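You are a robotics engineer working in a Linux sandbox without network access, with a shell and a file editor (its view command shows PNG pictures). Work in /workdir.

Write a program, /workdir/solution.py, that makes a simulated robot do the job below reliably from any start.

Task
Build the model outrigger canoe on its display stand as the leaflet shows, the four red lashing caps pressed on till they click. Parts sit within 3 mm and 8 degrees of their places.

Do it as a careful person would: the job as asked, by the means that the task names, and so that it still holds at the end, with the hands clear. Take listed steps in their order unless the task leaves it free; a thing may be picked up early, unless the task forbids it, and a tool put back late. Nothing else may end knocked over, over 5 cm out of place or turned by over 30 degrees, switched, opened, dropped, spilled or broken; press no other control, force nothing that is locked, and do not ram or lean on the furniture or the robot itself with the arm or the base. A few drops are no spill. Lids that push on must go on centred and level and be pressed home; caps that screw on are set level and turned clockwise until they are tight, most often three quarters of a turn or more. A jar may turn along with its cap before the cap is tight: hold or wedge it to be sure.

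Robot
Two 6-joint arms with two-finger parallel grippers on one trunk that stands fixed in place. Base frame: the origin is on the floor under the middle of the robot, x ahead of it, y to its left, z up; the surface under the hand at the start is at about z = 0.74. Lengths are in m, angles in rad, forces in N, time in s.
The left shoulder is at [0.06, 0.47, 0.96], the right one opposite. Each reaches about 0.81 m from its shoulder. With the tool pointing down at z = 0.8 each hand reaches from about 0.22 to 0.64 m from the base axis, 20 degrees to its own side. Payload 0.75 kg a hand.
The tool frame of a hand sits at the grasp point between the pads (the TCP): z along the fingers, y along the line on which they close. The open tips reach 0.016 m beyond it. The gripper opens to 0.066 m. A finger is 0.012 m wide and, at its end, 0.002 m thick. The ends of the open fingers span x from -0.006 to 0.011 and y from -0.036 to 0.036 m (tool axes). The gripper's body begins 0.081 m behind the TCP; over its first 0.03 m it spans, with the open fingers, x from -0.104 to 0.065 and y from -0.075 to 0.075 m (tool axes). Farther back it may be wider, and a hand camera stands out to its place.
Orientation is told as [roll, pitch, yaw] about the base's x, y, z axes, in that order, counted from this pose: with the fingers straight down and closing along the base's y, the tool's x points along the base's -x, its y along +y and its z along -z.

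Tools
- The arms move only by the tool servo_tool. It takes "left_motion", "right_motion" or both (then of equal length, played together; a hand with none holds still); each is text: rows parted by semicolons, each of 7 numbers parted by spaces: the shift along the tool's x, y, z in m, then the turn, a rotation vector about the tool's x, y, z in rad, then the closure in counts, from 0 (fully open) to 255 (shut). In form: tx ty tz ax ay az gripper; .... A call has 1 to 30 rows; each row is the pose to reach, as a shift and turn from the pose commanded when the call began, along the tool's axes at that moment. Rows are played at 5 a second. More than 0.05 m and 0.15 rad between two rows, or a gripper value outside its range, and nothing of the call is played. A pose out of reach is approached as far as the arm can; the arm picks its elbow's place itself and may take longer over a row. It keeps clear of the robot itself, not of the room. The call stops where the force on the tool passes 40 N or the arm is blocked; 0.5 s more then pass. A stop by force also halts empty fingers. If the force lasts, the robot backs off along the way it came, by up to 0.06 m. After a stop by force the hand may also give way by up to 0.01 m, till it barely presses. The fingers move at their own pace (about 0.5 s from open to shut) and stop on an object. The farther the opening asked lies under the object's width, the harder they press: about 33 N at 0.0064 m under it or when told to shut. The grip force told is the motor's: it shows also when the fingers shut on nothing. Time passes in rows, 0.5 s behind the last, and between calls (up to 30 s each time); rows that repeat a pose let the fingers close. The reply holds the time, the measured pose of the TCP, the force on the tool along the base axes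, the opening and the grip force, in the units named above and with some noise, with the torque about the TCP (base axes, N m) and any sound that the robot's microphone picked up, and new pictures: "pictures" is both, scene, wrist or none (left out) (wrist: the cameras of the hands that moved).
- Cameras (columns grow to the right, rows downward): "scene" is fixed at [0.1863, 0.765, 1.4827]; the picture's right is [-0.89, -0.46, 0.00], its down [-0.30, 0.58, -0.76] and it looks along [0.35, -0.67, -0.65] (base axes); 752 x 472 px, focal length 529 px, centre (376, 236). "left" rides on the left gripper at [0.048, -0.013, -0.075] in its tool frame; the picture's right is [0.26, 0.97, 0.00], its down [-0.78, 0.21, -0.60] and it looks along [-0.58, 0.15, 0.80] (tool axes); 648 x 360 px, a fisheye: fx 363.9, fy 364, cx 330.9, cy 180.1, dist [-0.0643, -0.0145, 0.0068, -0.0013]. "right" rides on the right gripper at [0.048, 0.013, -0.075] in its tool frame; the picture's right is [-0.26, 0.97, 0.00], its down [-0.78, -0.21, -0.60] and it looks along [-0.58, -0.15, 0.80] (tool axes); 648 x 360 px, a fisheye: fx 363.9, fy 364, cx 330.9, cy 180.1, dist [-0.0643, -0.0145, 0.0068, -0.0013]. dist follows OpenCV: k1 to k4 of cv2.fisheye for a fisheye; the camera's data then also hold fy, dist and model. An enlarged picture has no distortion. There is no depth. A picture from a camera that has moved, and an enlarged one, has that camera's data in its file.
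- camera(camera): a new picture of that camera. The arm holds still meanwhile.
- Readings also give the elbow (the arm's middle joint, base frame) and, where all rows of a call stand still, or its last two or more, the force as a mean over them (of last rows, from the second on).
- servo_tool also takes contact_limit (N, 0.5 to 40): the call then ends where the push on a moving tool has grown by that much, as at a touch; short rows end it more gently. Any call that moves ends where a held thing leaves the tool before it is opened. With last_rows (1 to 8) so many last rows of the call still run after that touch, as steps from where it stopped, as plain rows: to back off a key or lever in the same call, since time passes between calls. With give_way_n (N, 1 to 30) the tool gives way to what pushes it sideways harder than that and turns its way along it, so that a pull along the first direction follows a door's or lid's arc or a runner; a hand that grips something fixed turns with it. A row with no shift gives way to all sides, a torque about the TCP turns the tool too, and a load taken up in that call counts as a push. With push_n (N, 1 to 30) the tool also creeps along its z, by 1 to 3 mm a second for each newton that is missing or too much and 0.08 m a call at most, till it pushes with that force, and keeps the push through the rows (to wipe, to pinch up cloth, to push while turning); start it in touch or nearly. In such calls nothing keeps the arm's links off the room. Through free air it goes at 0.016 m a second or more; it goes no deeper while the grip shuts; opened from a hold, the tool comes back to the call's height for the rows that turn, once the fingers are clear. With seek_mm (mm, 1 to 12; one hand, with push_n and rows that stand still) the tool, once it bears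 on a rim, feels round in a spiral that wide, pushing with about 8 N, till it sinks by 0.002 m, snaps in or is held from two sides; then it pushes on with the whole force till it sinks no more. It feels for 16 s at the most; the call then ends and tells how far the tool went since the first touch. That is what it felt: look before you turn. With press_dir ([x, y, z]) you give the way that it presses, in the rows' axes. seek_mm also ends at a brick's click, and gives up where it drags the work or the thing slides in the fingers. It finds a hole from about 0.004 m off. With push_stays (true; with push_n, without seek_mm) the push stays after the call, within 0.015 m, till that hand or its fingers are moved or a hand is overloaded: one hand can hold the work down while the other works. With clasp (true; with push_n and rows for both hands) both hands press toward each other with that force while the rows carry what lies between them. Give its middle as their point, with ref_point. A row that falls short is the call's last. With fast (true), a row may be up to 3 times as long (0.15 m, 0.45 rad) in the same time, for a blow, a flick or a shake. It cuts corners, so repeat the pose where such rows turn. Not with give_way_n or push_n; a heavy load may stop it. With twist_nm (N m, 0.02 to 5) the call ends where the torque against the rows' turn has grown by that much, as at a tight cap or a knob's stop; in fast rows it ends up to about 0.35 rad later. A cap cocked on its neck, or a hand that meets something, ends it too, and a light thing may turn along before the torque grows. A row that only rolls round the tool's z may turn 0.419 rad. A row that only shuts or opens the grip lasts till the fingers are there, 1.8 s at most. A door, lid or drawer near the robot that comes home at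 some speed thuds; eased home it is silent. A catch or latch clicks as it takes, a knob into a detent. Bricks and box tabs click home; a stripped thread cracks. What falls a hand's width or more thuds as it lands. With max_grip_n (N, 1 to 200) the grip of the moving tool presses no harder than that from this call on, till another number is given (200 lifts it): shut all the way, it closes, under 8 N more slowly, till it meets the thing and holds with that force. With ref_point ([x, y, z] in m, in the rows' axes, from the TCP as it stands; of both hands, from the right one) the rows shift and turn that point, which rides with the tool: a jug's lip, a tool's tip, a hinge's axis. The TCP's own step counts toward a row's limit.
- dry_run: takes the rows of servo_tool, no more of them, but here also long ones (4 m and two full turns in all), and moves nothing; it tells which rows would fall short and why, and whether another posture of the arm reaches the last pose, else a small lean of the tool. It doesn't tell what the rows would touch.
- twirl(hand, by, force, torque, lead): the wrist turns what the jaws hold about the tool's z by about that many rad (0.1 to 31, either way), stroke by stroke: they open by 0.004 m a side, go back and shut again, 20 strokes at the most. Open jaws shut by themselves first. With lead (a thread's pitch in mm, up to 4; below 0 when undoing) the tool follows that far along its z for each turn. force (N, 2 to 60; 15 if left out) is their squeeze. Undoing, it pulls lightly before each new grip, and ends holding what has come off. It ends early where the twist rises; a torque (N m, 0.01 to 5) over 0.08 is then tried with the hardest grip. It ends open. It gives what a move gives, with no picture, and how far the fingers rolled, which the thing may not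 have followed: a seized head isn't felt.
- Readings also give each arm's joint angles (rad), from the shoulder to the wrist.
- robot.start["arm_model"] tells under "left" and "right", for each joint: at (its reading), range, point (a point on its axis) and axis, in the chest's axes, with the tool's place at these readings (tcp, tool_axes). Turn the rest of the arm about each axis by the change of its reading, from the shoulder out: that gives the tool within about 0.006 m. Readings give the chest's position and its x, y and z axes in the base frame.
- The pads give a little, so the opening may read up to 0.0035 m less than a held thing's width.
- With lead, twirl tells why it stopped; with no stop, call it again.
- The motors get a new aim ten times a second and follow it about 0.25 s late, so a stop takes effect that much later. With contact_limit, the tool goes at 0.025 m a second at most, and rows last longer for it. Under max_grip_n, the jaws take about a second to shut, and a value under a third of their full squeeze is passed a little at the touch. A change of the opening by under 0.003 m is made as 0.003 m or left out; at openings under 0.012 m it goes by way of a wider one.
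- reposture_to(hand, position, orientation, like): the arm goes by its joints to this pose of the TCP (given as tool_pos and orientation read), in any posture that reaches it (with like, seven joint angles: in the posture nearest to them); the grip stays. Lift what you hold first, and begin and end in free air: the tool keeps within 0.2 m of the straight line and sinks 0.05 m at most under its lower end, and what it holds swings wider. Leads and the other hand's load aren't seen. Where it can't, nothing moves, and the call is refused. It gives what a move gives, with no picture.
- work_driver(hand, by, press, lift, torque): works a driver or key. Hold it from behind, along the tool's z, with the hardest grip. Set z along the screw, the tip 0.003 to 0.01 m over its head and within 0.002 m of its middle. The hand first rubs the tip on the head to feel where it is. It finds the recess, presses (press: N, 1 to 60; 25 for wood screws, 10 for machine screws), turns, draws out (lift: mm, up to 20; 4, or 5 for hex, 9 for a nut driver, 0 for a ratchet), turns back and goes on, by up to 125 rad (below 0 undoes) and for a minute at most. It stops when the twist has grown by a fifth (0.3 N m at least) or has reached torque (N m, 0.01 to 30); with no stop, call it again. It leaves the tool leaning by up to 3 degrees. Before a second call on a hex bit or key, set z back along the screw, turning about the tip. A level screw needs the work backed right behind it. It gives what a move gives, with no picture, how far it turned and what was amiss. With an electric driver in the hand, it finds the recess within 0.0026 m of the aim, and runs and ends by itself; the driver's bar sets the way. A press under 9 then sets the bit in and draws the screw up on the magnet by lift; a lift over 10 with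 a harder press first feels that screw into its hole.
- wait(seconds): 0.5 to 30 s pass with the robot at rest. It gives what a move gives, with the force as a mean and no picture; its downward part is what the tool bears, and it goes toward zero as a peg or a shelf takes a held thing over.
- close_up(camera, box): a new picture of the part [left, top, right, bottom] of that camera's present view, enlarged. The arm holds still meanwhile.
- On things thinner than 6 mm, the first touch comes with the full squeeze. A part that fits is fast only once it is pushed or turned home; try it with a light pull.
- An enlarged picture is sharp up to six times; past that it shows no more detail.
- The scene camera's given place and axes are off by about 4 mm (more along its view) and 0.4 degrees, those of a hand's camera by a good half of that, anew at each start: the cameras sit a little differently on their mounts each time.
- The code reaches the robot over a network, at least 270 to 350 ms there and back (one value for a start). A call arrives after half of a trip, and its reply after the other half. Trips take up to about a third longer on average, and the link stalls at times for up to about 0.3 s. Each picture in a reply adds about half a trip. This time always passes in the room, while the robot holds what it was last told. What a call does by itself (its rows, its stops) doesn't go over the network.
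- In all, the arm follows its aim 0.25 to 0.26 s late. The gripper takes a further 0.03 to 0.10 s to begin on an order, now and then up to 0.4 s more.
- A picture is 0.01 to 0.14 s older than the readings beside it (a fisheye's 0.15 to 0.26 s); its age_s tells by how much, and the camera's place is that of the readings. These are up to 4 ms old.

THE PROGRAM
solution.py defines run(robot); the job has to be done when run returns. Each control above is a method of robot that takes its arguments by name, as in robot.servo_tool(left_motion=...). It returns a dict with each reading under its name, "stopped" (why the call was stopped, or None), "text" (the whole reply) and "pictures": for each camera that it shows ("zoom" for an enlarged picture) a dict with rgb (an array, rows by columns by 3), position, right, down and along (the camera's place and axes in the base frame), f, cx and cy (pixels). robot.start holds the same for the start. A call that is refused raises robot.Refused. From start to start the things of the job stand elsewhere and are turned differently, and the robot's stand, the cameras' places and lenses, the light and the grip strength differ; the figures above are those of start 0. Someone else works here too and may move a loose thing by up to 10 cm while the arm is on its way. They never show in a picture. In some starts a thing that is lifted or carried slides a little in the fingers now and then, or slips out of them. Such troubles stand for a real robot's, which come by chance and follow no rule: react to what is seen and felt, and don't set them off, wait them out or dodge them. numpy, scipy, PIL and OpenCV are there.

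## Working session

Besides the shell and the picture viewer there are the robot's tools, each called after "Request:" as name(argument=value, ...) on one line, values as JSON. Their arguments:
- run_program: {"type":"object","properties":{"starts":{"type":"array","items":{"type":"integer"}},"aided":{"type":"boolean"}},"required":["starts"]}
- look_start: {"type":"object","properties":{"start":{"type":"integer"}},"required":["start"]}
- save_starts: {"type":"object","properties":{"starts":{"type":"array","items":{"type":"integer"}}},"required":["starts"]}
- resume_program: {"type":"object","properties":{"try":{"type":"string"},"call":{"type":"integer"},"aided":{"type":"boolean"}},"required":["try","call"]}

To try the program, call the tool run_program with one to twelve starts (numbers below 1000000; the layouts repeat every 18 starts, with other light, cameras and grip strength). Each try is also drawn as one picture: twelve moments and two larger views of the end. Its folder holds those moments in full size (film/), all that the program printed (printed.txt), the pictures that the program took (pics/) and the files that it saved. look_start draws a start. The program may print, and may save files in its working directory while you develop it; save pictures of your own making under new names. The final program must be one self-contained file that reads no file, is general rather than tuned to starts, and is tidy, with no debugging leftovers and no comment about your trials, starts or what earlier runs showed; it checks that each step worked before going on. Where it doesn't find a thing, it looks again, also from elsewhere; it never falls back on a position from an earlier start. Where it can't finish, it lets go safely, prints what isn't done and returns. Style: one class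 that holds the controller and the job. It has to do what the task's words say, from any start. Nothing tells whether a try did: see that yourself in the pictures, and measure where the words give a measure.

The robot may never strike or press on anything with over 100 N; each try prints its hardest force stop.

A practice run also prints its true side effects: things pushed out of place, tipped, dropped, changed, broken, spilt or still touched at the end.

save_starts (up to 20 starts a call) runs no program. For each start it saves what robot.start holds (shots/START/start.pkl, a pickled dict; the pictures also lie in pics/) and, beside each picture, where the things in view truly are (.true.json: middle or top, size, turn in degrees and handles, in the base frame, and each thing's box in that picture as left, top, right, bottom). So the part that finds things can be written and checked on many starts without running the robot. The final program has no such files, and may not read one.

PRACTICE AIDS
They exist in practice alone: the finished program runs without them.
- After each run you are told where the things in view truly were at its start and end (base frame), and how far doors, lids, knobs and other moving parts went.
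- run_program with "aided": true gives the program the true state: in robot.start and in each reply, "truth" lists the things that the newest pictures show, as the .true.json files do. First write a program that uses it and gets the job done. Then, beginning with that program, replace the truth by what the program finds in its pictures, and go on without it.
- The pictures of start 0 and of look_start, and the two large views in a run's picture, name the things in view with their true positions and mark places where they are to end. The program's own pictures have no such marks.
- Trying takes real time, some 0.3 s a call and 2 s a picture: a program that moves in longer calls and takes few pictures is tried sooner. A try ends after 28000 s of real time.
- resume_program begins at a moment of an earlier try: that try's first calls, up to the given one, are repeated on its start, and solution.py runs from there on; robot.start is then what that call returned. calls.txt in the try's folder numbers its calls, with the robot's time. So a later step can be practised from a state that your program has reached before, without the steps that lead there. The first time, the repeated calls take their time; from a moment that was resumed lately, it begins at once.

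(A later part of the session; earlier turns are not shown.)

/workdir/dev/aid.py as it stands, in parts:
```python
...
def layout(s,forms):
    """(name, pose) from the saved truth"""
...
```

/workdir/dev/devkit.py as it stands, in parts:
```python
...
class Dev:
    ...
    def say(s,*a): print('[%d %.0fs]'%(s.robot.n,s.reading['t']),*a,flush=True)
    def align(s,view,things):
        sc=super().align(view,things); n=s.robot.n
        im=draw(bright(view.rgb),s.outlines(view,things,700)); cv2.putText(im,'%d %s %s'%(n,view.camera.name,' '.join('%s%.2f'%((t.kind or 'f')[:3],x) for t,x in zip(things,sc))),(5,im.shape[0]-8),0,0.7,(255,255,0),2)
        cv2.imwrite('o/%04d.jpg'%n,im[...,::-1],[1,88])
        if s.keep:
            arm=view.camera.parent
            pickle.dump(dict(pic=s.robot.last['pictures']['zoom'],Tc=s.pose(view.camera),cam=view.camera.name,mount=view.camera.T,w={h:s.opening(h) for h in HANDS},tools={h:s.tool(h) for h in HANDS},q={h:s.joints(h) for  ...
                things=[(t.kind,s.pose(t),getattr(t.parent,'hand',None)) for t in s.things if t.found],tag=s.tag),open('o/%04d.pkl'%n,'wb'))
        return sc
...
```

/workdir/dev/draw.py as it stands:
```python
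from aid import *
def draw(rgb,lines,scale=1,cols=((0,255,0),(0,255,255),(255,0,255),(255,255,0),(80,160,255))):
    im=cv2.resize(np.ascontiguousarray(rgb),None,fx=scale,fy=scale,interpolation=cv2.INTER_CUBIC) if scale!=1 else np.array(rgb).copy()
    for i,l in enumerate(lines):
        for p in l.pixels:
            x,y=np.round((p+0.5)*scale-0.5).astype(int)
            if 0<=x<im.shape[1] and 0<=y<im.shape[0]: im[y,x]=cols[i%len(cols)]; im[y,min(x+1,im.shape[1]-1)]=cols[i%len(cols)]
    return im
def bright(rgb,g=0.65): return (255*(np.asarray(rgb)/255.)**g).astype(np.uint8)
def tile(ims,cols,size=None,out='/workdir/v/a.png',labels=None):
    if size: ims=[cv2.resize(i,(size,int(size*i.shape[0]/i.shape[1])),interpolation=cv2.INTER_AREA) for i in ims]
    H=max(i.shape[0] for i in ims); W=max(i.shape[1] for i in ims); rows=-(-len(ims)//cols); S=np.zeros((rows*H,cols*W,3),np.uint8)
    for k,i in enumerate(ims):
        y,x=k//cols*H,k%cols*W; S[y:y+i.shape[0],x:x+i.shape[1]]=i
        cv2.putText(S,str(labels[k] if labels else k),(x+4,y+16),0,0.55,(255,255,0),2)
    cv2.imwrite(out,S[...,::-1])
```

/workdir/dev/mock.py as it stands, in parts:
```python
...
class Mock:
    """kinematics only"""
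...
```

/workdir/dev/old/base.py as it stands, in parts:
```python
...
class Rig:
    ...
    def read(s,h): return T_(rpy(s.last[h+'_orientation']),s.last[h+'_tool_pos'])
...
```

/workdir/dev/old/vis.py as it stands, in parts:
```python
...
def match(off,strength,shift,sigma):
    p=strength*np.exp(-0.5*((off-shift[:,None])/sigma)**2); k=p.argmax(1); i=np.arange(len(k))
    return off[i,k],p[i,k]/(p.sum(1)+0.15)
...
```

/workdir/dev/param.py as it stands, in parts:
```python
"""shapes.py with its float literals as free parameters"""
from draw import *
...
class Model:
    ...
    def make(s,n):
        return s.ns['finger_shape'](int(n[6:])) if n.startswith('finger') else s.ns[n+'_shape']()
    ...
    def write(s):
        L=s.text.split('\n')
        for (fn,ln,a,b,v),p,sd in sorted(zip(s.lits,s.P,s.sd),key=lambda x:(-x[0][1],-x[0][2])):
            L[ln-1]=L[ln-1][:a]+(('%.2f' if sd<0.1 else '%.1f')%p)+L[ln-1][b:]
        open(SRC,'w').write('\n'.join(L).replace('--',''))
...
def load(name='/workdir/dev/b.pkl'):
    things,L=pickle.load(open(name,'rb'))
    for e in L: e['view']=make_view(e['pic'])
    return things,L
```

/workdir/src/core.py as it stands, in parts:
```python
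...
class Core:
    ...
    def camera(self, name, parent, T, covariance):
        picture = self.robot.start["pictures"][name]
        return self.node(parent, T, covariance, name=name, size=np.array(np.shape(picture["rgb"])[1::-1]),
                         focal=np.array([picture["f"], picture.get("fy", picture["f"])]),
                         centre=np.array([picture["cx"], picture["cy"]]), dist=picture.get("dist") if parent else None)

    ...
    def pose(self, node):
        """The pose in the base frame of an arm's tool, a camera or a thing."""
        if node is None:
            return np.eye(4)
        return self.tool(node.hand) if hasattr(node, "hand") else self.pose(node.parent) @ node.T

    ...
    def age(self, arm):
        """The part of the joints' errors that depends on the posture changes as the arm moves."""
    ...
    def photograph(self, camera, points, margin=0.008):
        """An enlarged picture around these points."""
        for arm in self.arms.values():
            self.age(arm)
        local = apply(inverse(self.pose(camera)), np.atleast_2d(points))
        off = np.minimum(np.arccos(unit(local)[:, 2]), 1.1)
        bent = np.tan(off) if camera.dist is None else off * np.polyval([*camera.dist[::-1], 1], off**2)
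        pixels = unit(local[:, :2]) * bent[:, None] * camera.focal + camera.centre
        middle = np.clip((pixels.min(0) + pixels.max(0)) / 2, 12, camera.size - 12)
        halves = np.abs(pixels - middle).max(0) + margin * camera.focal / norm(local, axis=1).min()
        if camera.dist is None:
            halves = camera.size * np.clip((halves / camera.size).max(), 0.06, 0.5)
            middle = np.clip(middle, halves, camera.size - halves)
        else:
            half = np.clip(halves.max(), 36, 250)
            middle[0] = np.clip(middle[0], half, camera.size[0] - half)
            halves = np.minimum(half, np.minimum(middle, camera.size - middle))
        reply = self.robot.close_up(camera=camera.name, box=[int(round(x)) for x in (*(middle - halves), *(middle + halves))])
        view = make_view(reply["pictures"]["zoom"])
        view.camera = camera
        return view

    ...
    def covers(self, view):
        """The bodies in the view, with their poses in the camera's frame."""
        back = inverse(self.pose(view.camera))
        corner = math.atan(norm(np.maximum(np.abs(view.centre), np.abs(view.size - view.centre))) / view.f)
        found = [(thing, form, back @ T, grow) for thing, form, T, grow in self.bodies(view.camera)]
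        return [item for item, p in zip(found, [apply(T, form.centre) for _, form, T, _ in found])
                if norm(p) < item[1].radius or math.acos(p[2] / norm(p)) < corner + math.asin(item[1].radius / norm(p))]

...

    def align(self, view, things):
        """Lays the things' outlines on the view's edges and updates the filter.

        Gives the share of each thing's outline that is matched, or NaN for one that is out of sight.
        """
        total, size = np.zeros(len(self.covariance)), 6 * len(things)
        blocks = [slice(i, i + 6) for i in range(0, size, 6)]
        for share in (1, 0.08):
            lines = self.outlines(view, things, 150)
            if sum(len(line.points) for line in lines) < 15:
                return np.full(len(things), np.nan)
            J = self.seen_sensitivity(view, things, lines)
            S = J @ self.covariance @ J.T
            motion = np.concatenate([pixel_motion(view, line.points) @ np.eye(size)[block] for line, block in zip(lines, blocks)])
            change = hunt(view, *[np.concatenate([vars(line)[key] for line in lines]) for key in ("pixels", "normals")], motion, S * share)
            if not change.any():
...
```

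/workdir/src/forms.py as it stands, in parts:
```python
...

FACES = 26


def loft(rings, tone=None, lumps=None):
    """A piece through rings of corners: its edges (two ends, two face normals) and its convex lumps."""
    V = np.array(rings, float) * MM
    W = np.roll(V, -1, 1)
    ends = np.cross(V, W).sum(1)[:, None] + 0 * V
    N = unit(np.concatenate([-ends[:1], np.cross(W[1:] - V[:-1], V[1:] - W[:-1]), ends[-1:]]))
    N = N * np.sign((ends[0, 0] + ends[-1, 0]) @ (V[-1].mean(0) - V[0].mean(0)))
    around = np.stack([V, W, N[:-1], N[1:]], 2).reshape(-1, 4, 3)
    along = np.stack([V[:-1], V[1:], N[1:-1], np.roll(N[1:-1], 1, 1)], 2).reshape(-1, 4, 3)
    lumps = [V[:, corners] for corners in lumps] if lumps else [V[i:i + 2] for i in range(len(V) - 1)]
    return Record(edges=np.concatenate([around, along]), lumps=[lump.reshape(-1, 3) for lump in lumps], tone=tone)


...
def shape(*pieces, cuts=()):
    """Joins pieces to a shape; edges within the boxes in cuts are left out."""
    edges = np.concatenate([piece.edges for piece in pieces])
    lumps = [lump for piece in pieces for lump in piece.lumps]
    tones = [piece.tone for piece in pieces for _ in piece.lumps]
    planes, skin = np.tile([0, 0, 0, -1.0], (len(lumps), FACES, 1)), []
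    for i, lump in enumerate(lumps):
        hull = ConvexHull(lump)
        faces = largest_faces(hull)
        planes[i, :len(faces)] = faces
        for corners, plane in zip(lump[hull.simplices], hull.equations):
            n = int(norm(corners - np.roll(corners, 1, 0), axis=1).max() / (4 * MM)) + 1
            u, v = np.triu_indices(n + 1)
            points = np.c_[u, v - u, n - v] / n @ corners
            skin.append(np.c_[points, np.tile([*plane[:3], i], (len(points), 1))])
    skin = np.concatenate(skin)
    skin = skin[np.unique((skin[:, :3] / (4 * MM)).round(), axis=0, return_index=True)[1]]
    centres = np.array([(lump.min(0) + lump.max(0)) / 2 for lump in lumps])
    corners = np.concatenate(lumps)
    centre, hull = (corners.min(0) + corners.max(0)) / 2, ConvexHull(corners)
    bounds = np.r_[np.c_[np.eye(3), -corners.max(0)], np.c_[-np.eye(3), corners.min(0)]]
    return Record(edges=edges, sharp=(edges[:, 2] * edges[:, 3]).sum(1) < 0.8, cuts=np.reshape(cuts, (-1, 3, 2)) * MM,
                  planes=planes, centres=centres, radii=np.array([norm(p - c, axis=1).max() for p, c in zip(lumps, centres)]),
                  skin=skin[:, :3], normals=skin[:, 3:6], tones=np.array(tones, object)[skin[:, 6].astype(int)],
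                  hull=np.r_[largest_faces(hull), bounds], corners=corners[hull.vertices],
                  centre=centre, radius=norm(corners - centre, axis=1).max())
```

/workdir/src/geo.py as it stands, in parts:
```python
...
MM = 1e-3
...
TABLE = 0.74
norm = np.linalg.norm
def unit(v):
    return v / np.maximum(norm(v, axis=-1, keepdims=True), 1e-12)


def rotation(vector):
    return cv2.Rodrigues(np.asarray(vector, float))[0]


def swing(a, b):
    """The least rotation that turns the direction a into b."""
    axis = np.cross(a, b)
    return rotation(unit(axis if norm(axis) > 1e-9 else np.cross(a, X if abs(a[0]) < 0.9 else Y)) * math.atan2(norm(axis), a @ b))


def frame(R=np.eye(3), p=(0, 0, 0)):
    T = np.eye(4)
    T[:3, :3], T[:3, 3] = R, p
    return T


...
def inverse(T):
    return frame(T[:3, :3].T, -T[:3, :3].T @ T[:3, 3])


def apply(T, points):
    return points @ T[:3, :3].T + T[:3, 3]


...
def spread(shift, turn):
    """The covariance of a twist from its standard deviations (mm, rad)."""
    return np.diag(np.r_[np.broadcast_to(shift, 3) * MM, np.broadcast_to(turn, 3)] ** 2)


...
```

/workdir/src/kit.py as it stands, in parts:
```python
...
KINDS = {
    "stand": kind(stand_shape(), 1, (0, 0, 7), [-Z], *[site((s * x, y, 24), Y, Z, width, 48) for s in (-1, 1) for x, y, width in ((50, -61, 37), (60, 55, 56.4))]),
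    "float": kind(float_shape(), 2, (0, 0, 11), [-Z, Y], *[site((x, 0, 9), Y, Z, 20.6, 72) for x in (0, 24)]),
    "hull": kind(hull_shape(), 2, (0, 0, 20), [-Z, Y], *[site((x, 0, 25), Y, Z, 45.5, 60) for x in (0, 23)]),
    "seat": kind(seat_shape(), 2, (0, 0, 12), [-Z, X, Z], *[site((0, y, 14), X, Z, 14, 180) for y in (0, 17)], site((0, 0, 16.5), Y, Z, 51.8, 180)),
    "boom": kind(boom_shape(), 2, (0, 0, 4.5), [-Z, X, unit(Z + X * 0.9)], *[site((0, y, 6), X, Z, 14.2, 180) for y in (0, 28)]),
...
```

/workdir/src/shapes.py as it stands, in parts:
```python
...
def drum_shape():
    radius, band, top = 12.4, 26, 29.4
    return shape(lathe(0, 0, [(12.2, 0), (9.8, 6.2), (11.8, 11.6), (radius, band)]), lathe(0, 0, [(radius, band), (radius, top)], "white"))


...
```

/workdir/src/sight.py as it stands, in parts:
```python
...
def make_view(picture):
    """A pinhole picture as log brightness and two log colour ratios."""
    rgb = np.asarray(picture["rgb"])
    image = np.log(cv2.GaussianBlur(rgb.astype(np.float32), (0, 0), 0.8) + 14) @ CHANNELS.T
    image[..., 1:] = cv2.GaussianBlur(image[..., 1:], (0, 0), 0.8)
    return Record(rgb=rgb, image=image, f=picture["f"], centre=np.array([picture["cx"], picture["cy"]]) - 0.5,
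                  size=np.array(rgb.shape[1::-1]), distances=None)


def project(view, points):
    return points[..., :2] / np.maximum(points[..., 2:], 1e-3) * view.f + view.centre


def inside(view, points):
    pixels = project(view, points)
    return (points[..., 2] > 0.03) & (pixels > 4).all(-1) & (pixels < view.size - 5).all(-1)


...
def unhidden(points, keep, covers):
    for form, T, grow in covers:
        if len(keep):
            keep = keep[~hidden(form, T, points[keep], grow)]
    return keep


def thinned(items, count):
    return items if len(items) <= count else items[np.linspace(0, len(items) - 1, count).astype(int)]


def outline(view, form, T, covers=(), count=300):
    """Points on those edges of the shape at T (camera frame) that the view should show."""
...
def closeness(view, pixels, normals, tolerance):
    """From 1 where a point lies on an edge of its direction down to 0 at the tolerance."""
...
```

View /workdir/v/a.png

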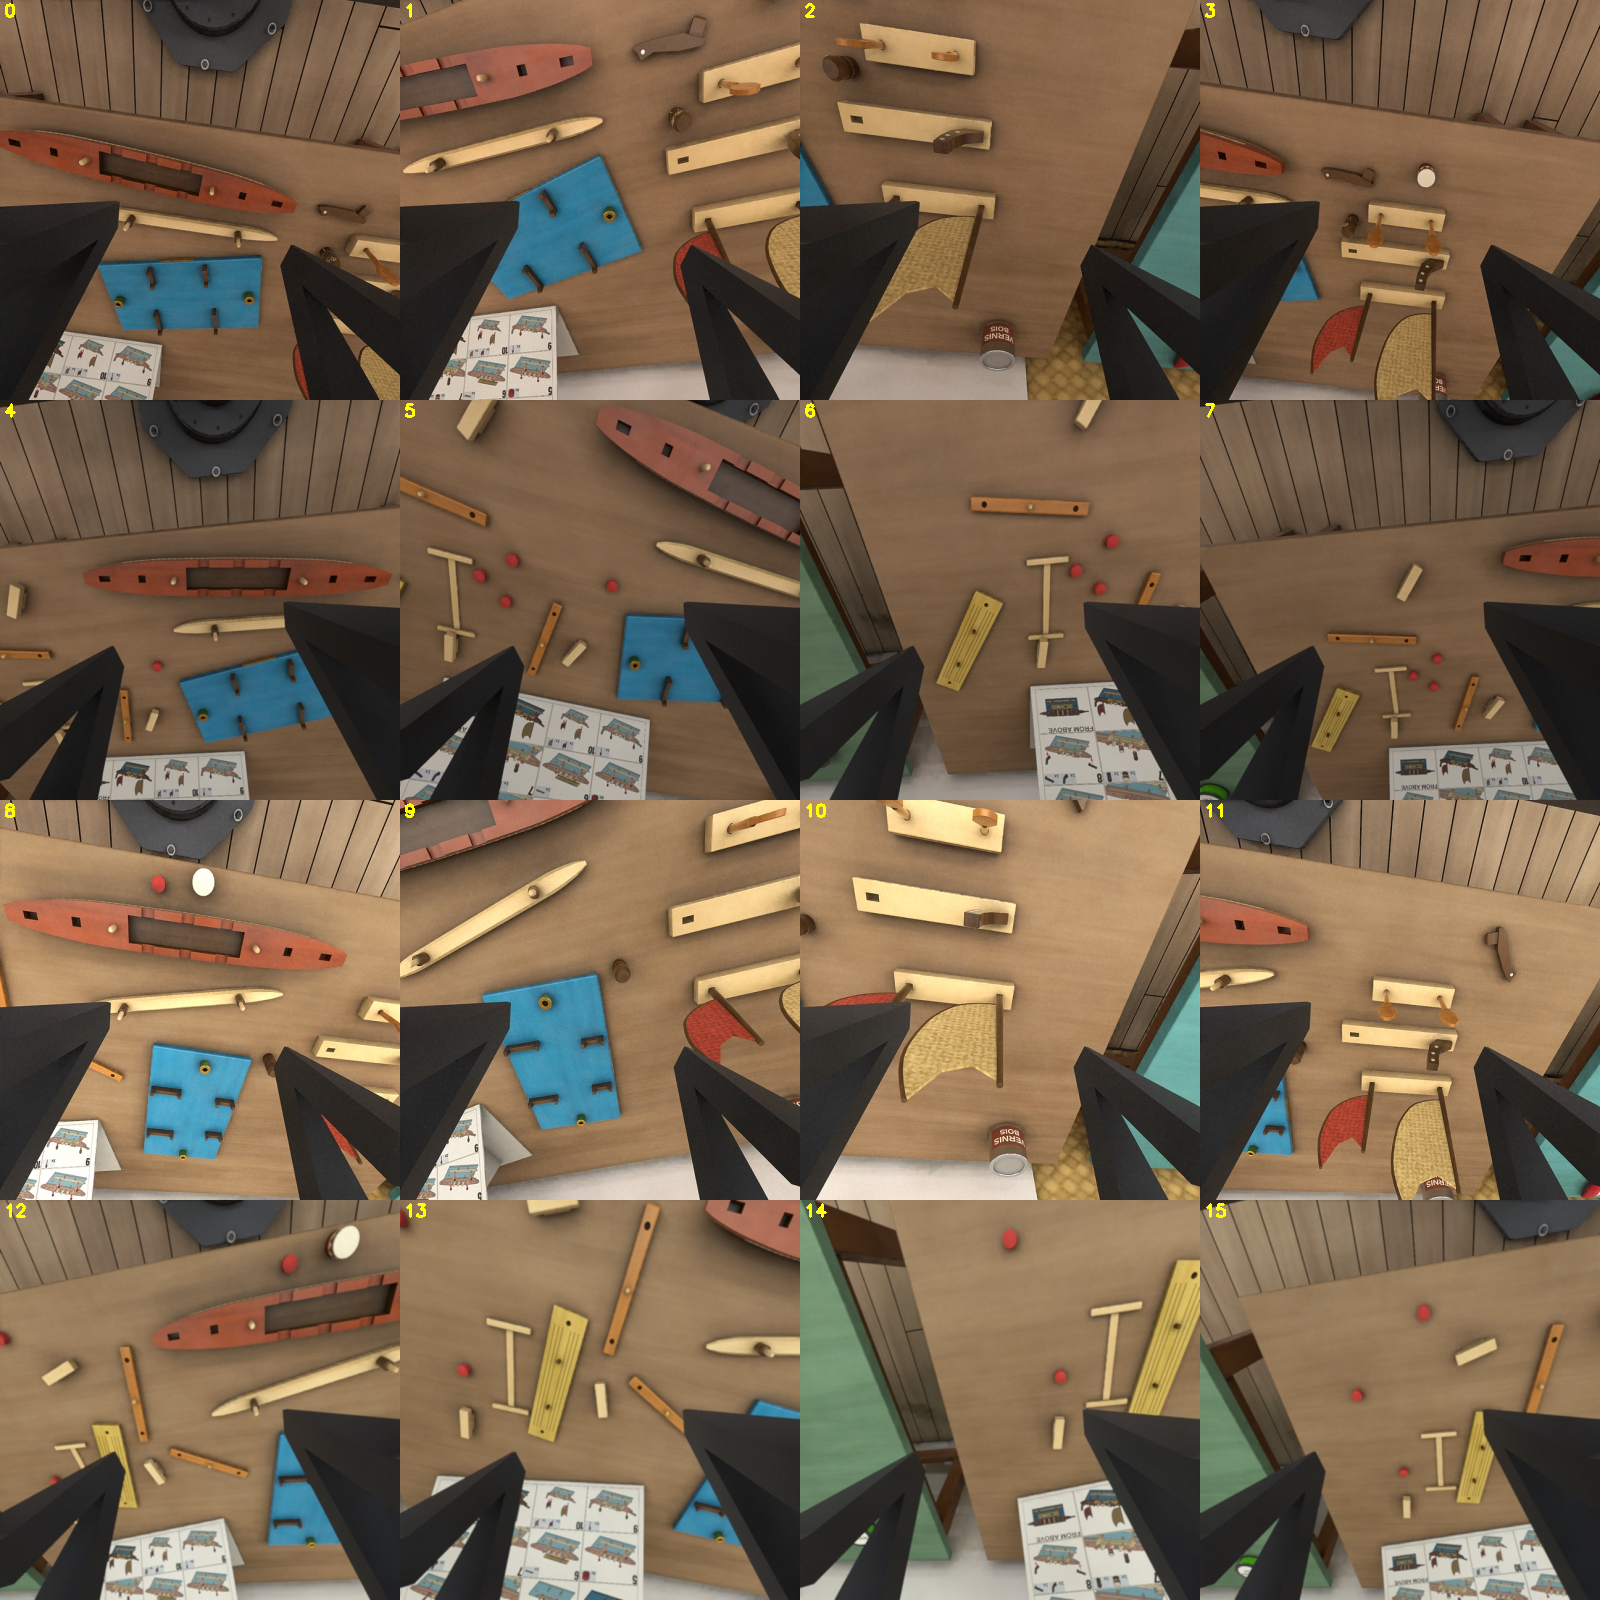

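```bash
cd /workdir/dev; cat > u7.py <<'E'
from param import *
things,L=load(); M=Model(); F={k:M.make(k) for k in {t.kind for t in things}|{'finger1','finger-1'}}
S={}; tabs=[]
for e in L:
    v=e['view']; back=inverse(e['Tc']); items=[(F[t.kind],back@t.T,0) for t in things]; fing=[(F['finger%d'%k],inverse(e['mount'])@frame(p=Y*k*e['w']/2),4*MM) for k in(-1,1)]
    G=apply(back,np.array([[x,y,TABLE] for x in np.arange(.28,.68,.01) for y in np.arange(-.55,.55,.01)])); k=unhidden(G,np.nonzero(inside(v,G))[0],[(f,T,0.004) for f,T,_ in items]+fing)
    if len(k)<15: continue
    px=project(v,G[k]).round().astype(int); c=v.image[px[:,1],px[:,0]]; tab=np.median(c,0); tabs.append((e['hand'],*tab)); S.setdefault(('table',''),[]).append(thinned(c-tab,100))
    for t,(f,T,_) in zip(things,items):
        P=apply(T,f.skin); ok=inside(v,P)&(((f.normals@T[:3,:3].T)*unit(P)).sum(1)<-0.3)
        if norm(T[:3,3])>0.5 or not ok.any(): continue
        k=unhidden(P,thinned(np.nonzero(ok)[0],150),[(g,W,-0.2*MM) for g,W,_ in items]+fing); px=project(v,P[k]).round().astype(int); c=v.image[px[:,1],px[:,0]]-tab
        for tone in set(f.tones[k]):
            for up in(0,1):
                m=(f.tones[k]==tone)&(((f.normals[k]@t.T[2,:3])>0.7)==up)
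                if m.any(): S.setdefault((t.kind+':'+str(tone),'top' if up else 'side'),[]).append(c[m])
for h in HANDS: a=np.array([t[1:] for t in tabs if t[0]==h]); print(h,a.mean(0),a.std(0))
for k in sorted(S,key=lambda k:k[0].split(':')[::-1]):
    c=np.concatenate(S[k])
    if len(c)>60: q=np.percentile(c,[15,50,85],axis=0).T; print('%-22s %-4s %5d'%(*k,len(c)),' | '.join('%.2f %.2f %.2f'%tuple(r) for r in q))
E
python u7.py
```

```text
left [4.727 0.399 0.473] [0.067 0.01  0.015]
right [4.687 0.381 0.476] [0.07  0.019 0.031]
drum:None              side   256 -0.90 -0.64 -0.01 | -0.05 0.35 0.57 | -0.01 0.22 0.43
stand:None             side   149 -0.71 -0.58 -0.28 | -1.03 -0.57 -0.07 | -0.28 0.09 0.44
large_sail:beige       side   863 0.14 0.22 0.28 | -0.11 -0.09 -0.06 | 0.11 0.14 0.17
stand:blue             side   360 -0.74 -0.59 -0.30 | -1.27 -0.98 -0.50 | -0.96 -0.79 -0.50
stand:blue             top   3229 -0.15 -0.05 0.06 | -1.40 -1.25 -0.99 | -1.03 -0.96 -0.81
float:dark             side   234 -0.91 -0.74 -0.49 | 0.04 0.12 0.18 | 0.07 0.22 0.31
large_sail:dark        side   547 -0.73 -0.45 0.10 | -0.07 0.04 0.14 | 0.07 0.18 0.27
prow:dark              side   542 -1.15 -0.94 -0.55 | 0.01 0.08 0.14 | 0.02 0.13 0.22
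prow:dark              top   1290 -0.46 -0.34 -0.16 | 0.00 0.07 0.14 | -0.03 0.07 0.22
small_sail:dark        side   452 -0.73 -0.62 -0.33 | 0.03 0.14 0.25 | 0.04 0.21 0.28
stand:dark             side   178 -1.05 -0.88 -0.52 | -0.37 -0.14 0.01 | -0.40 -0.19 -0.01
stern:dark             side   787 -0.76 -0.64 -0.22 | -0.02 0.11 0.15 | 0.04 0.19 0.26
stern:dark             top    154 -0.58 -0.45 -0.22 | -0.06 0.07 0.13 | -0.13 0.09 0.23
tiki:dark              side  1574 -0.99 -0.76 -0.32 | -0.02 0.09 0.15 | -0.03 0.13 0.25
tiki:dark              top    144 -0.81 -0.41 -0.26 | 0.01 0.08 0.12 | -0.02 0.11 0.20
boom:orange            side   566 -0.72 -0.58 -0.40 | 0.25 0.30 0.35 | 0.40 0.52 0.61
boom:orange            top    964 -0.03 0.07 0.16 | 0.14 0.22 0.27 | 0.16 0.37 0.51
paddle:orange          side  1340 -0.42 -0.21 -0.02 | 0.12 0.28 0.34 | 0.21 0.49 0.59
paddle:orange          top     66 0.02 0.16 0.25 | 0.06 0.17 0.24 | 0.05 0.28 0.45
float:pale             side  1257 -0.34 -0.06 0.18 | -0.07 -0.04 0.00 | 0.03 0.07 0.12
float:pale             top   1402 0.18 0.41 0.52 | -0.10 -0.09 -0.06 | 0.00 0.03 0.07
paddle_rack:pale       side   344 -0.37 -0.03 0.09 | -0.06 -0.04 0.06 | 0.03 0.07 0.19
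paddle_rack:pale       top   1332 0.36 0.45 0.51 | -0.11 -0.09 -0.08 | -0.00 0.02 0.06
post_rack:pale         side   533 -0.13 -0.02 0.21 | -0.08 -0.05 -0.01 | 0.00 0.05 0.10
post_rack:pale         top   1687 0.32 0.44 0.48 | -0.10 -0.09 -0.07 | 0.02 0.04 0.07
rail:pale              side   135 -0.37 -0.07 -0.00 | -0.05 -0.03 0.00 | 0.01 0.06 0.12
rail:pale              top    150 -0.02 0.35 0.40 | -0.09 -0.07 -0.03 | 0.05 0.07 0.09
sail_rack:pale         side   664 -0.07 0.08 0.19 | -0.08 -0.06 -0.04 | 0.02 0.05 0.07
sail_rack:pale         top   1123 0.27 0.42 0.49 | -0.11 -0.09 -0.08 | 0.01 0.04 0.07
seat:pale              side   570 -0.34 -0.19 -0.06 | -0.04 -0.00 0.04 | 0.04 0.11 0.18
seat:pale              top    320 0.42 0.47 0.53 | -0.12 -0.11 -0.09 | -0.02 0.00 0.02
cap:red                side   793 -0.72 -0.43 -0.17 | 0.16 0.87 1.10 | 0.04 0.17 0.24
cap:red                top    104 -0.27 -0.17 -0.01 | 0.23 1.02 1.12 | 0.06 0.20 0.24
small_sail:red         side   407 -0.34 -0.28 -0.23 | 0.81 0.84 0.87 | 0.25 0.28 0.30
hull:rust              top   1949 -0.77 -0.23 0.02 | 0.01 0.37 0.57 | -0.09 0.11 0.31
hull:rust              side   703 -1.07 -0.81 -0.38 | 0.02 0.39 0.59 | -0.01 0.26 0.44
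table                        6537 -0.13 -0.00 0.07 | -0.02 -0.00 0.02 | -0.03 0.00 0.02
drum:white             top     94 0.61 0.65 0.73 | -0.26 -0.25 -0.24 | -0.26 -0.24 -0.21
platform:yellow        side   198 -0.21 -0.13 -0.02 | -0.06 -0.03 -0.01 | 0.24 0.38 0.43
platform:yellow        top    657 0.07 0.23 0.29 | -0.09 -0.08 -0.06 | 0.26 0.34 0.40
```

```bash
cd /workdir/src; python - <<'E'
s=open('forms.py').read()
s=s.replace('''FACES = 26
''','''FACES = 26
# Colours as log brightness and two log colour ratios, against those of the table top: the mean and its spread.
TONES = {
    "table": ((-0.03, 0, 0), (0.14, 0.035, 0.045)),
    "blue": ((-0.2, -1.15, -0.88), (0.4, 0.3, 0.22)),
    "dark": ((-0.65, 0.07, 0.12), (0.3, 0.12, 0.14)),
    "orange": ((-0.12, 0.25, 0.43), (0.33, 0.09, 0.15)),
    "pale": ((0.33, -0.08, 0.04), (0.22, 0.05, 0.07)),
    "red": ((-0.3, 0.92, 0.22), (0.27, 0.19, 0.11)),
    "rust": ((-0.35, 0.45, 0.18), (0.4, 0.15, 0.16)),
    "white": ((0.6, -0.25, -0.24), (0.25, 0.08, 0.1)),
    "yellow": ((0.13, -0.07, 0.35), (0.22, 0.06, 0.09)),
    "beige": ((0.15, -0.09, 0.14), (0.22, 0.05, 0.07)),
}
''')
s=s.replace('''tones = [piece.tone for piece in pieces for _ in piece.lumps]''','''tones = np.array([list(TONES).index(piece.tone or "table") for piece in pieces for _ in piece.lumps])''')
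s=s.replace('''tones=np.array(tones, object)[skin[:, 6].astype(int)],''','''tones=tones[skin[:, 6].astype(int)], lumps=lumps, templates={},''')
open('forms.py','w').write(s)
s=open('shapes.py').read()
s=s.replace('(11.8, 11.6), (radius, band)])','(11.8, 11.6), (radius, band)], "rust")')
open('shapes.py','w').write(s)
s=open('sight.py').read()
s=s.replace('distances=None)','distances=None, tones=None)')
s+='''

# ------------------------------------------------------------------ finding a shape anywhere in a picture

BEARINGS = np.array([rotation(Z * 2.4 * i) @ [math.sqrt(1 - z * z), 0, z] for i, z in enumerate(np.linspace(-0.995, 0.995, 200))])
EDGE_POINTS, SKIN_POINTS = 64, 40


def tone_maps(view):
    """For each tone, how likely each pixel has it."""
    if view.tones is None:
        odds = np.array([np.exp(-0.5 * (((view.image - np.float32(view.table + mean)) / np.float32(wide)) ** 2) @ np.ones(3, np.float32))
                         for mean, wide in TONES.values()])
        view.tones = odds / (odds + odds[0] + 0.01)
    return view.tones


def open_pixels(view, covers):
    """The pixels that none of the covers fills."""
    mask = np.ones(view.size[::-1], np.uint8)
    for form, T, _ in covers:
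        for lump in form.lumps:
            points = apply(T, lump)
            if points[:, 2].max() > 0.02:
                points[:, 2] = np.maximum(points[:, 2], 0.012)
                cv2.fillConvexPoly(mask, cv2.convexHull(project(view, points).astype(np.int32)), 0)
    return np.pad(cv2.erode(mask, np.ones((7, 7), np.uint8))[2:-2, 2:-2], 2) > 0


def template(form, bearing):
    """What shows of a shape from one bearing: edge points, their neighbours along the edges and surface points, with their tones."""
    if bearing not in form.templates:
        R = swing(BEARINGS[bearing], -Z)
        T = frame(R, Z * 0.35 - R @ form.centre)
        line = outline(Record(f=900, centre=np.full(2, 4000), size=np.full(2, 8000)), form, T, count=EDGE_POINTS)
        facing = np.nonzero((form.normals @ BEARINGS[bearing] > 0.3) & (form.tones > 0))[0]
        shown = thinned(unhidden(apply(T, form.skin), thinned(facing, 4 * SKIN_POINTS), [(form, T, -0.2 * MM)]), SKIN_POINTS)
        edge, skin = np.arange(EDGE_POINTS) % len(line.local), np.resize(shown, SKIN_POINTS)
        inward = form.skin[skin] + 0.7 * MM * unit(form.centres[norm(form.centres - form.skin[skin, None], axis=2).argmin(1)] - form.skin[skin])
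        form.templates[bearing] = np.c_[np.r_[line.local[edge], line.local[edge] + MM * line.ways[edge], inward],
                                        np.r_[np.zeros(2 * EDGE_POINTS), form.tones[skin]]].astype(np.float32)
    return form.templates[bearing]


def likeness(view, free, form, poses, tolerance):
    """For each pose (camera frame): how well the shape's edges and its tones match the free pixels, and the share that lies on those."""
    R, p = poses[:, :3, :3].astype(np.float32), poses[:, :3, 3].astype(np.float32)
    bearings, which = np.unique(((np.einsum("nji,nj->ni", R, -p) - form.centre) @ BEARINGS.T).argmax(1), return_inverse=True)
    model = np.array([template(form, bearing) for bearing in bearings])[which]
    pixels = project(view, model[..., :3] @ R.transpose(0, 2, 1) + p[:, None])
    x, y = np.moveaxis(np.clip(pixels + 0.5, 0, view.size - 1).astype(int), -1, 0)
    edge, ahead, skin = slice(EDGE_POINTS), slice(EDGE_POINTS, 2 * EDGE_POINTS), slice(2 * EDGE_POINTS, None)
    shown = free[y, x]
    edges = closeness(view, pixels[:, edge], (pixels[:, ahead] - pixels[:, edge])[..., ::-1] * [-1, 1], tolerance)
    tones = tone_maps(view)[model[:, skin, 3].astype(int), y[:, skin], x[:, skin]]
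    return np.array([*[(values * shown[:, part]).sum(1) / (shown[:, part].sum(1) + 0.1) for values, part in ((edges, edge), (tones, skin))],
                     shown[:, edge].mean(1)]).T


def merit(likes):
    """One number from the three that likeness gives; what is hidden counts as a mediocre match."""
    return 0.4 + (likes[..., :2] @ [0.6, 0.4] - 0.4) * likes[..., 2]


def best_poses(view, free, form, poses, axes, shift, turn, pivot, count=20):
    """Keeps the poses (camera frame) that match best and improves them, in steps that start at shift (mm) and turn about the axes.

    Gives the distinct poses that are left, the best first, and their likeness.
    """
    random, shift, turn = np.random.default_rng(0), np.broadcast_to(shift, 3) * MM, np.broadcast_to(turn, 3)
    gain = view.f / np.median(norm(poses[:, :3, 3], axis=1))
    reach, scale = max(shift.max(), turn.max() * form.radius / 2), 1.0
    marks = form.centre + form.radius * np.r_[np.eye(3), np.zeros((1, 3))] * 0.5
    while True:
        likes = np.concatenate([likeness(view, free, form, part, 2 + scale * reach * gain) for part in np.array_split(poses, len(poses) // 1500 + 1)])
        rest, best = np.argsort(-merit(likes))[:40 * count], []
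        spots = marks @ poses[:, :3, :3].transpose(0, 2, 1) + poses[:, None, :3, 3]
        while len(rest) and len(best) < count:
            best.append(rest[0])
            rest = rest[norm(spots[rest] - spots[rest[0]], axis=2).mean(1) > max(1.5 * scale * reach, 0.25 * form.radius)]
        poses, scale = poses[best], scale * 0.62
        if scale * reach * gain < 0.5:
            return poses, likes[best]
        steps = random.normal(size=(len(poses), 40, 6)) * np.r_[shift, turn] * scale * np.linspace(0, 1.8, 40)[:, None]
        steps, poses = steps.reshape(-1, 6), np.repeat(poses, 40, 0)
        fixed = poses[:, :3, :3] @ pivot + poses[:, :3, 3]
        poses[:, :3, :3] = Rotation.from_rotvec(steps[:, 3:] @ axes.T).as_matrix() @ poses[:, :3, :3]
        poses[:, :3, 3] = fixed + steps[:, :3] @ axes.T - poses[:, :3, :3] @ pivot
'''
open('sight.py','w').write(s)
s=open('core.py').read()
s=s.replace('def align(self, view, things):','def align(self, view, things, search=True):').replace('for share in (1, 0.08):','for share in (1, 0.08)[:2 * search]:')
open('core.py','w').write(s)
s=open('../dev/devkit.py').read()
s=s.replace('def align(s,view,things):\n        sc=super().align(view,things)','def align(s,view,things,*a,**k):\n        sc=super().align(view,things,*a,**k)')
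open('../dev/devkit.py','w').write(s)
E
cat > seek.py <<'E'
from hands import *

WORK_AREA = np.array([[0.21, -0.66], [0.76, 0.66]])


class Seek(Hands):
    # -------------------------------------------------------------- finding things

    def overview(self, hand):
        """A wide picture of what the hand's camera sees in front of the fingers; it also tells the table's colour."""
        camera = self.arms[hand].camera
        view = self.photograph(camera, apply(self.pose(camera), unit(np.array([0, -0.25, 1]))), 0.57)
        pixels = np.argwhere(self.free_pixels(view)[::8, ::8])[:, ::-1] * 8
        spots = self.rays_to(view, pixels, TABLE)[:, :2]
        x, y = pixels[((spots > WORK_AREA[0] + 0.08) & (spots < WORK_AREA[1] - 0.08)).all(1)].T
        if len(x) > 100:
            camera.table = view.table = np.median(view.image[y, x], 0)
        return view

    def free_pixels(self, view, ignored=()):
        return open_pixels(view, [(form, T, grow) for thing, form, T, grow in self.covers(view) if not any(thing is t for t in ignored)])

    def rays_to(self, view, pixels, heights):
        """Where the rays through these pixels come down to these heights."""
        eye = self.pose(view.camera)
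        rays = np.c_[(pixels - view.centre) / view.f, np.ones(len(pixels))] @ eye[:3, :3].T
        return eye[:3, 3] + rays * ((heights - eye[2, 3]) / np.minimum(rays[:, 2], -1e-3))[:, None]

    def guesses(self, view, free, spec, rests, count=6000):
        """Poses at rest on the table that put some point of the part on a pixel of its main colour."""
        tone = np.bincount(spec.form.tones, spec.form.normals[:, 2] > 0.3)[1:].argmax() + 1
        pixels = np.argwhere((tone_maps(view)[tone] > 0.8) & free)[:, ::-1]
        if len(pixels) < 30:
            return np.zeros((0, 4, 4))
        poses = np.array(rests)[self.random.integers(len(rests), size=count)]
        poses[:, :3] = Rotation.from_euler("z", self.random.uniform(0, 2 * np.pi, (count, 1)) * (len(spec.turns) <= 2 or len(rests) > 1)).as_matrix() @ poses[:, :3]
        points = np.einsum("nij,nj->ni", poses[:, :3, :3], self.random.choice(spec.form.skin[spec.form.tones == tone], count)) + poses[:, :3, 3]
        poses[:, :3, 3] += self.rays_to(view, self.random.choice(pixels, count), TABLE + points[:, 2]) - points
        return poses[((poses[:, :2, 3] > WORK_AREA[0]) & (poses[:, :2, 3] < WORK_AREA[1])).all(1)]

    def on_table(self, view, name, rests):
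        spec, free, back = KINDS[name], self.free_pixels(view), inverse(self.pose(view.camera))
        poses = self.guesses(view, free, spec, rests)
        if not len(poses):
            return []
        step = 0.22 * spec.form.radius / MM + 2
        poses, likes = best_poses(view, free, spec.form, back @ poses, back[:3, :3], [step, step, 0], [0, 0, 0.35 * (len(spec.turns) <= 2 or len(rests) > 1)], spec.form.centre)
        return list(zip(inverse(back) @ poses, likes))
E
sed -i 's/        view.camera = camera$/        view.camera, view.table = camera, camera.table/; s/name=name, size=np.array/name=name, table=None, size=np.array/' core.py
cd ../dev; cat > u8.py <<'E'
from mock import *
from draw import *
from seek import *
class Replay(Seek):
    def photograph(s,camera,points,margin=0):
        for arm in s.arms.values(): s.age(arm)
        v=make_view(s.pic); v.camera,v.table=camera,camera.table; return v
def start(k):
    st,log=pickle.load(open(f'/workdir/runs/034_start{k}/survey.pkl','rb')); m=Mock(k); m.start=st; return Replay(m),log
if __name__=='__main__':
  for k in map(int,sys.argv[1:]):
    b,log=start(k); tr=layout(k,lambda n:KINDS[n].form); ims=[]
    for i,e in enumerate(log):
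        b.reading,b.pic=e['reading'],e['pic']; v=b.overview(e['hand']); t0=time.time(); out=[]; ls=[]
        for n in ('stand','hull','float','post_rack','sail_rack','paddle_rack','platform','boom','rail','seat','drum','tiki','prow','cap'):
            r=b.on_table(v,n,KINDS[n].rests[:2 if n=='prow' else 1]); seen=[]
            for T,l in r:
                c=apply(T,KINDS[n].form.centre)
                if merit(l)>0.68 and all(norm(c-x)>0.015 for x in seen):
                    seen.append(c); d=min([norm((apply(W,KINDS[n].form.centre)-c)[:2]) for m,W in tr if m==n]+[0.999])
                    out.append('%s %.2f/%.2f/%.1f d%d'%(n[:6],*l,d*1e3)); ls.append(outline(v,KINDS[n].form,inverse(b.pose(v.camera))@T,count=400))
        print(k,i,'%.1fs'%(time.time()-t0),' | '.join(out)); ims.append(draw(bright(v.rgb),ls))
    tile(ims,4,480)
E
python u8.py 0
```

```text
0 0 3.1s hull 0.69/0.82/1.0 d38 | float 0.76/0.96/0.9 d39 | seat 0.79/0.98/1.0 d333 | seat 0.78/0.98/1.0 d301 | seat 0.77/0.98/1.0 d313 | seat 0.73/0.96/1.0 d372 | seat 0.69/0.98/1.0 d291 | seat 0.73/0.92/1.0 d417 | seat 0.66/0.97/1.0 d348 | tiki 0.63/0.90/0.9 d45 | prow 0.69/0.97/1.0 d48
0 1 2.5s float 0.75/0.84/1.0 d33 | post_r 0.77/0.89/0.8 d24 | sail_r 0.78/0.81/0.9 d27 | paddle 0.77/0.87/0.8 d34 | paddle 0.55/0.98/1.0 d61 | paddle 0.55/0.98/1.0 d63 | seat 0.77/0.98/1.0 d310 | seat 0.77/0.98/1.0 d296 | seat 0.75/0.98/1.0 d366 | seat 0.75/0.98/1.0 d347 | seat 0.74/0.98/1.0 d327 | seat 0.73/0.95/1.0 d417 | tiki 0.75/0.95/1.0 d32
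0 2 2.1s post_r 0.74/0.81/1.0 d27 | sail_r 0.78/0.83/0.9 d30 | paddle 0.60/0.98/1.0 d60 | paddle 0.63/0.82/1.0 d149 | boom 0.65/0.81/1.0 d677 | boom 0.64/0.79/1.0 d678 | seat 0.70/0.95/1.0 d638 | seat 0.72/0.86/1.0 d633 | seat 0.70/0.87/1.0 d509 | seat 0.68/0.83/1.0 d609 | seat 0.62/0.86/1.0 d516 | tiki 0.69/0.95/1.0 d26
0 3 2.3s paddle 0.70/0.83/1.0 d141 | paddle 0.70/0.81/1.0 d148 | paddle 0.70/0.79/1.0 d137 | paddle 0.73/0.72/1.0 d32 | seat 0.56/0.88/1.0 d678 | drum 0.85/0.76/1.0 d29 | tiki 0.61/0.97/1.0 d37 | prow 0.83/0.89/1.0 d34
0 4 2.5s stand 0.71/0.93/0.8 d7 | hull 0.86/0.74/1.0 d2 | paddle 0.79/0.75/0.9 d541 | boom 0.84/0.98/1.0 d10 | boom 0.86/0.97/0.6 d10 | boom 0.58/0.86/1.0 d16 | boom 0.59/0.86/1.0 d27 | seat 0.86/0.89/1.0 d9 | seat 0.78/0.83/1.0 d7 | seat 0.67/0.97/1.0 d258 | seat 0.63/0.97/1.0 d269 | seat 0.62/0.98/1.0 d282 | seat 0.59/0.98/1.0 d227 | seat 0.58/0.87/1.0 d239 | cap 0.73/0.95/1.0 d999
0 5 2.5s float 0.77/0.84/0.8 d1 | boom 0.89/0.98/1.0 d6 | boom 0.91/0.98/0.7 d8 | boom 0.65/0.80/1.0 d25 | boom 0.62/0.79/1.0 d20 | rail 0.65/0.94/1.0 d999 | seat 0.77/0.98/1.0 d264 | seat 0.76/0.98/1.0 d281 | seat 0.75/0.98/1.0 d292 | seat 0.75/0.98/1.0 d319 | seat 0.76/0.97/1.0 d4 | seat 0.76/0.86/1.0 d10 | seat 0.56/0.98/1.0 d223 | cap 0.79/0.98/1.0 d999 | cap 0.76/0.98/1.0 d999 | cap 0.74/0.97/1.0 d999 | cap 0.72/0.97/1.0 d999
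0 6 2.3s platfo 0.90/0.98/1.0 d4 | platfo 0.62/0.86/1.0 d21 | platfo 0.63/0.79/1.0 d32 | boom 0.93/0.98/1.0 d4 | boom 0.66/0.85/1.0 d15 | boom 0.60/0.88/1.0 d23 | rail 0.80/0.90/1.0 d999 | seat 0.79/0.94/1.0 d2 | seat 0.60/0.96/1.0 d113 | seat 0.61/0.87/1.0 d151 | seat 0.56/0.93/1.0 d75 | seat 0.53/0.91/1.0 d92 | cap 0.75/0.98/1.0 d999 | cap 0.70/0.96/1.0 d999 | cap 0.68/0.97/1.0 d999
0 7 2.2s paddle 0.81/0.71/0.9 d813 | paddle 0.84/0.64/0.9 d783 | platfo 0.88/0.97/1.0 d9 | platfo 0.57/0.86/1.0 d23 | boom 0.91/0.98/1.0 d4 | boom 0.81/0.97/1.0 d6 | boom 0.68/0.85/1.0 d22 | boom 0.67/0.83/1.0 d17 | boom 0.61/0.82/1.0 d20 | rail 0.76/0.91/1.0 d999 | seat 0.92/0.94/1.0 d9 | seat 0.74/0.98/1.0 d0 | seat 0.81/0.71/1.0 d5 | seat 0.68/0.89/1.0 d22 | seat 0.65/0.86/1.0 d12 | cap 0.73/0.94/1.0 d999 | cap 0.71/0.97/1.0 d999 | cap 0.69/0.96/1.0 d999
```

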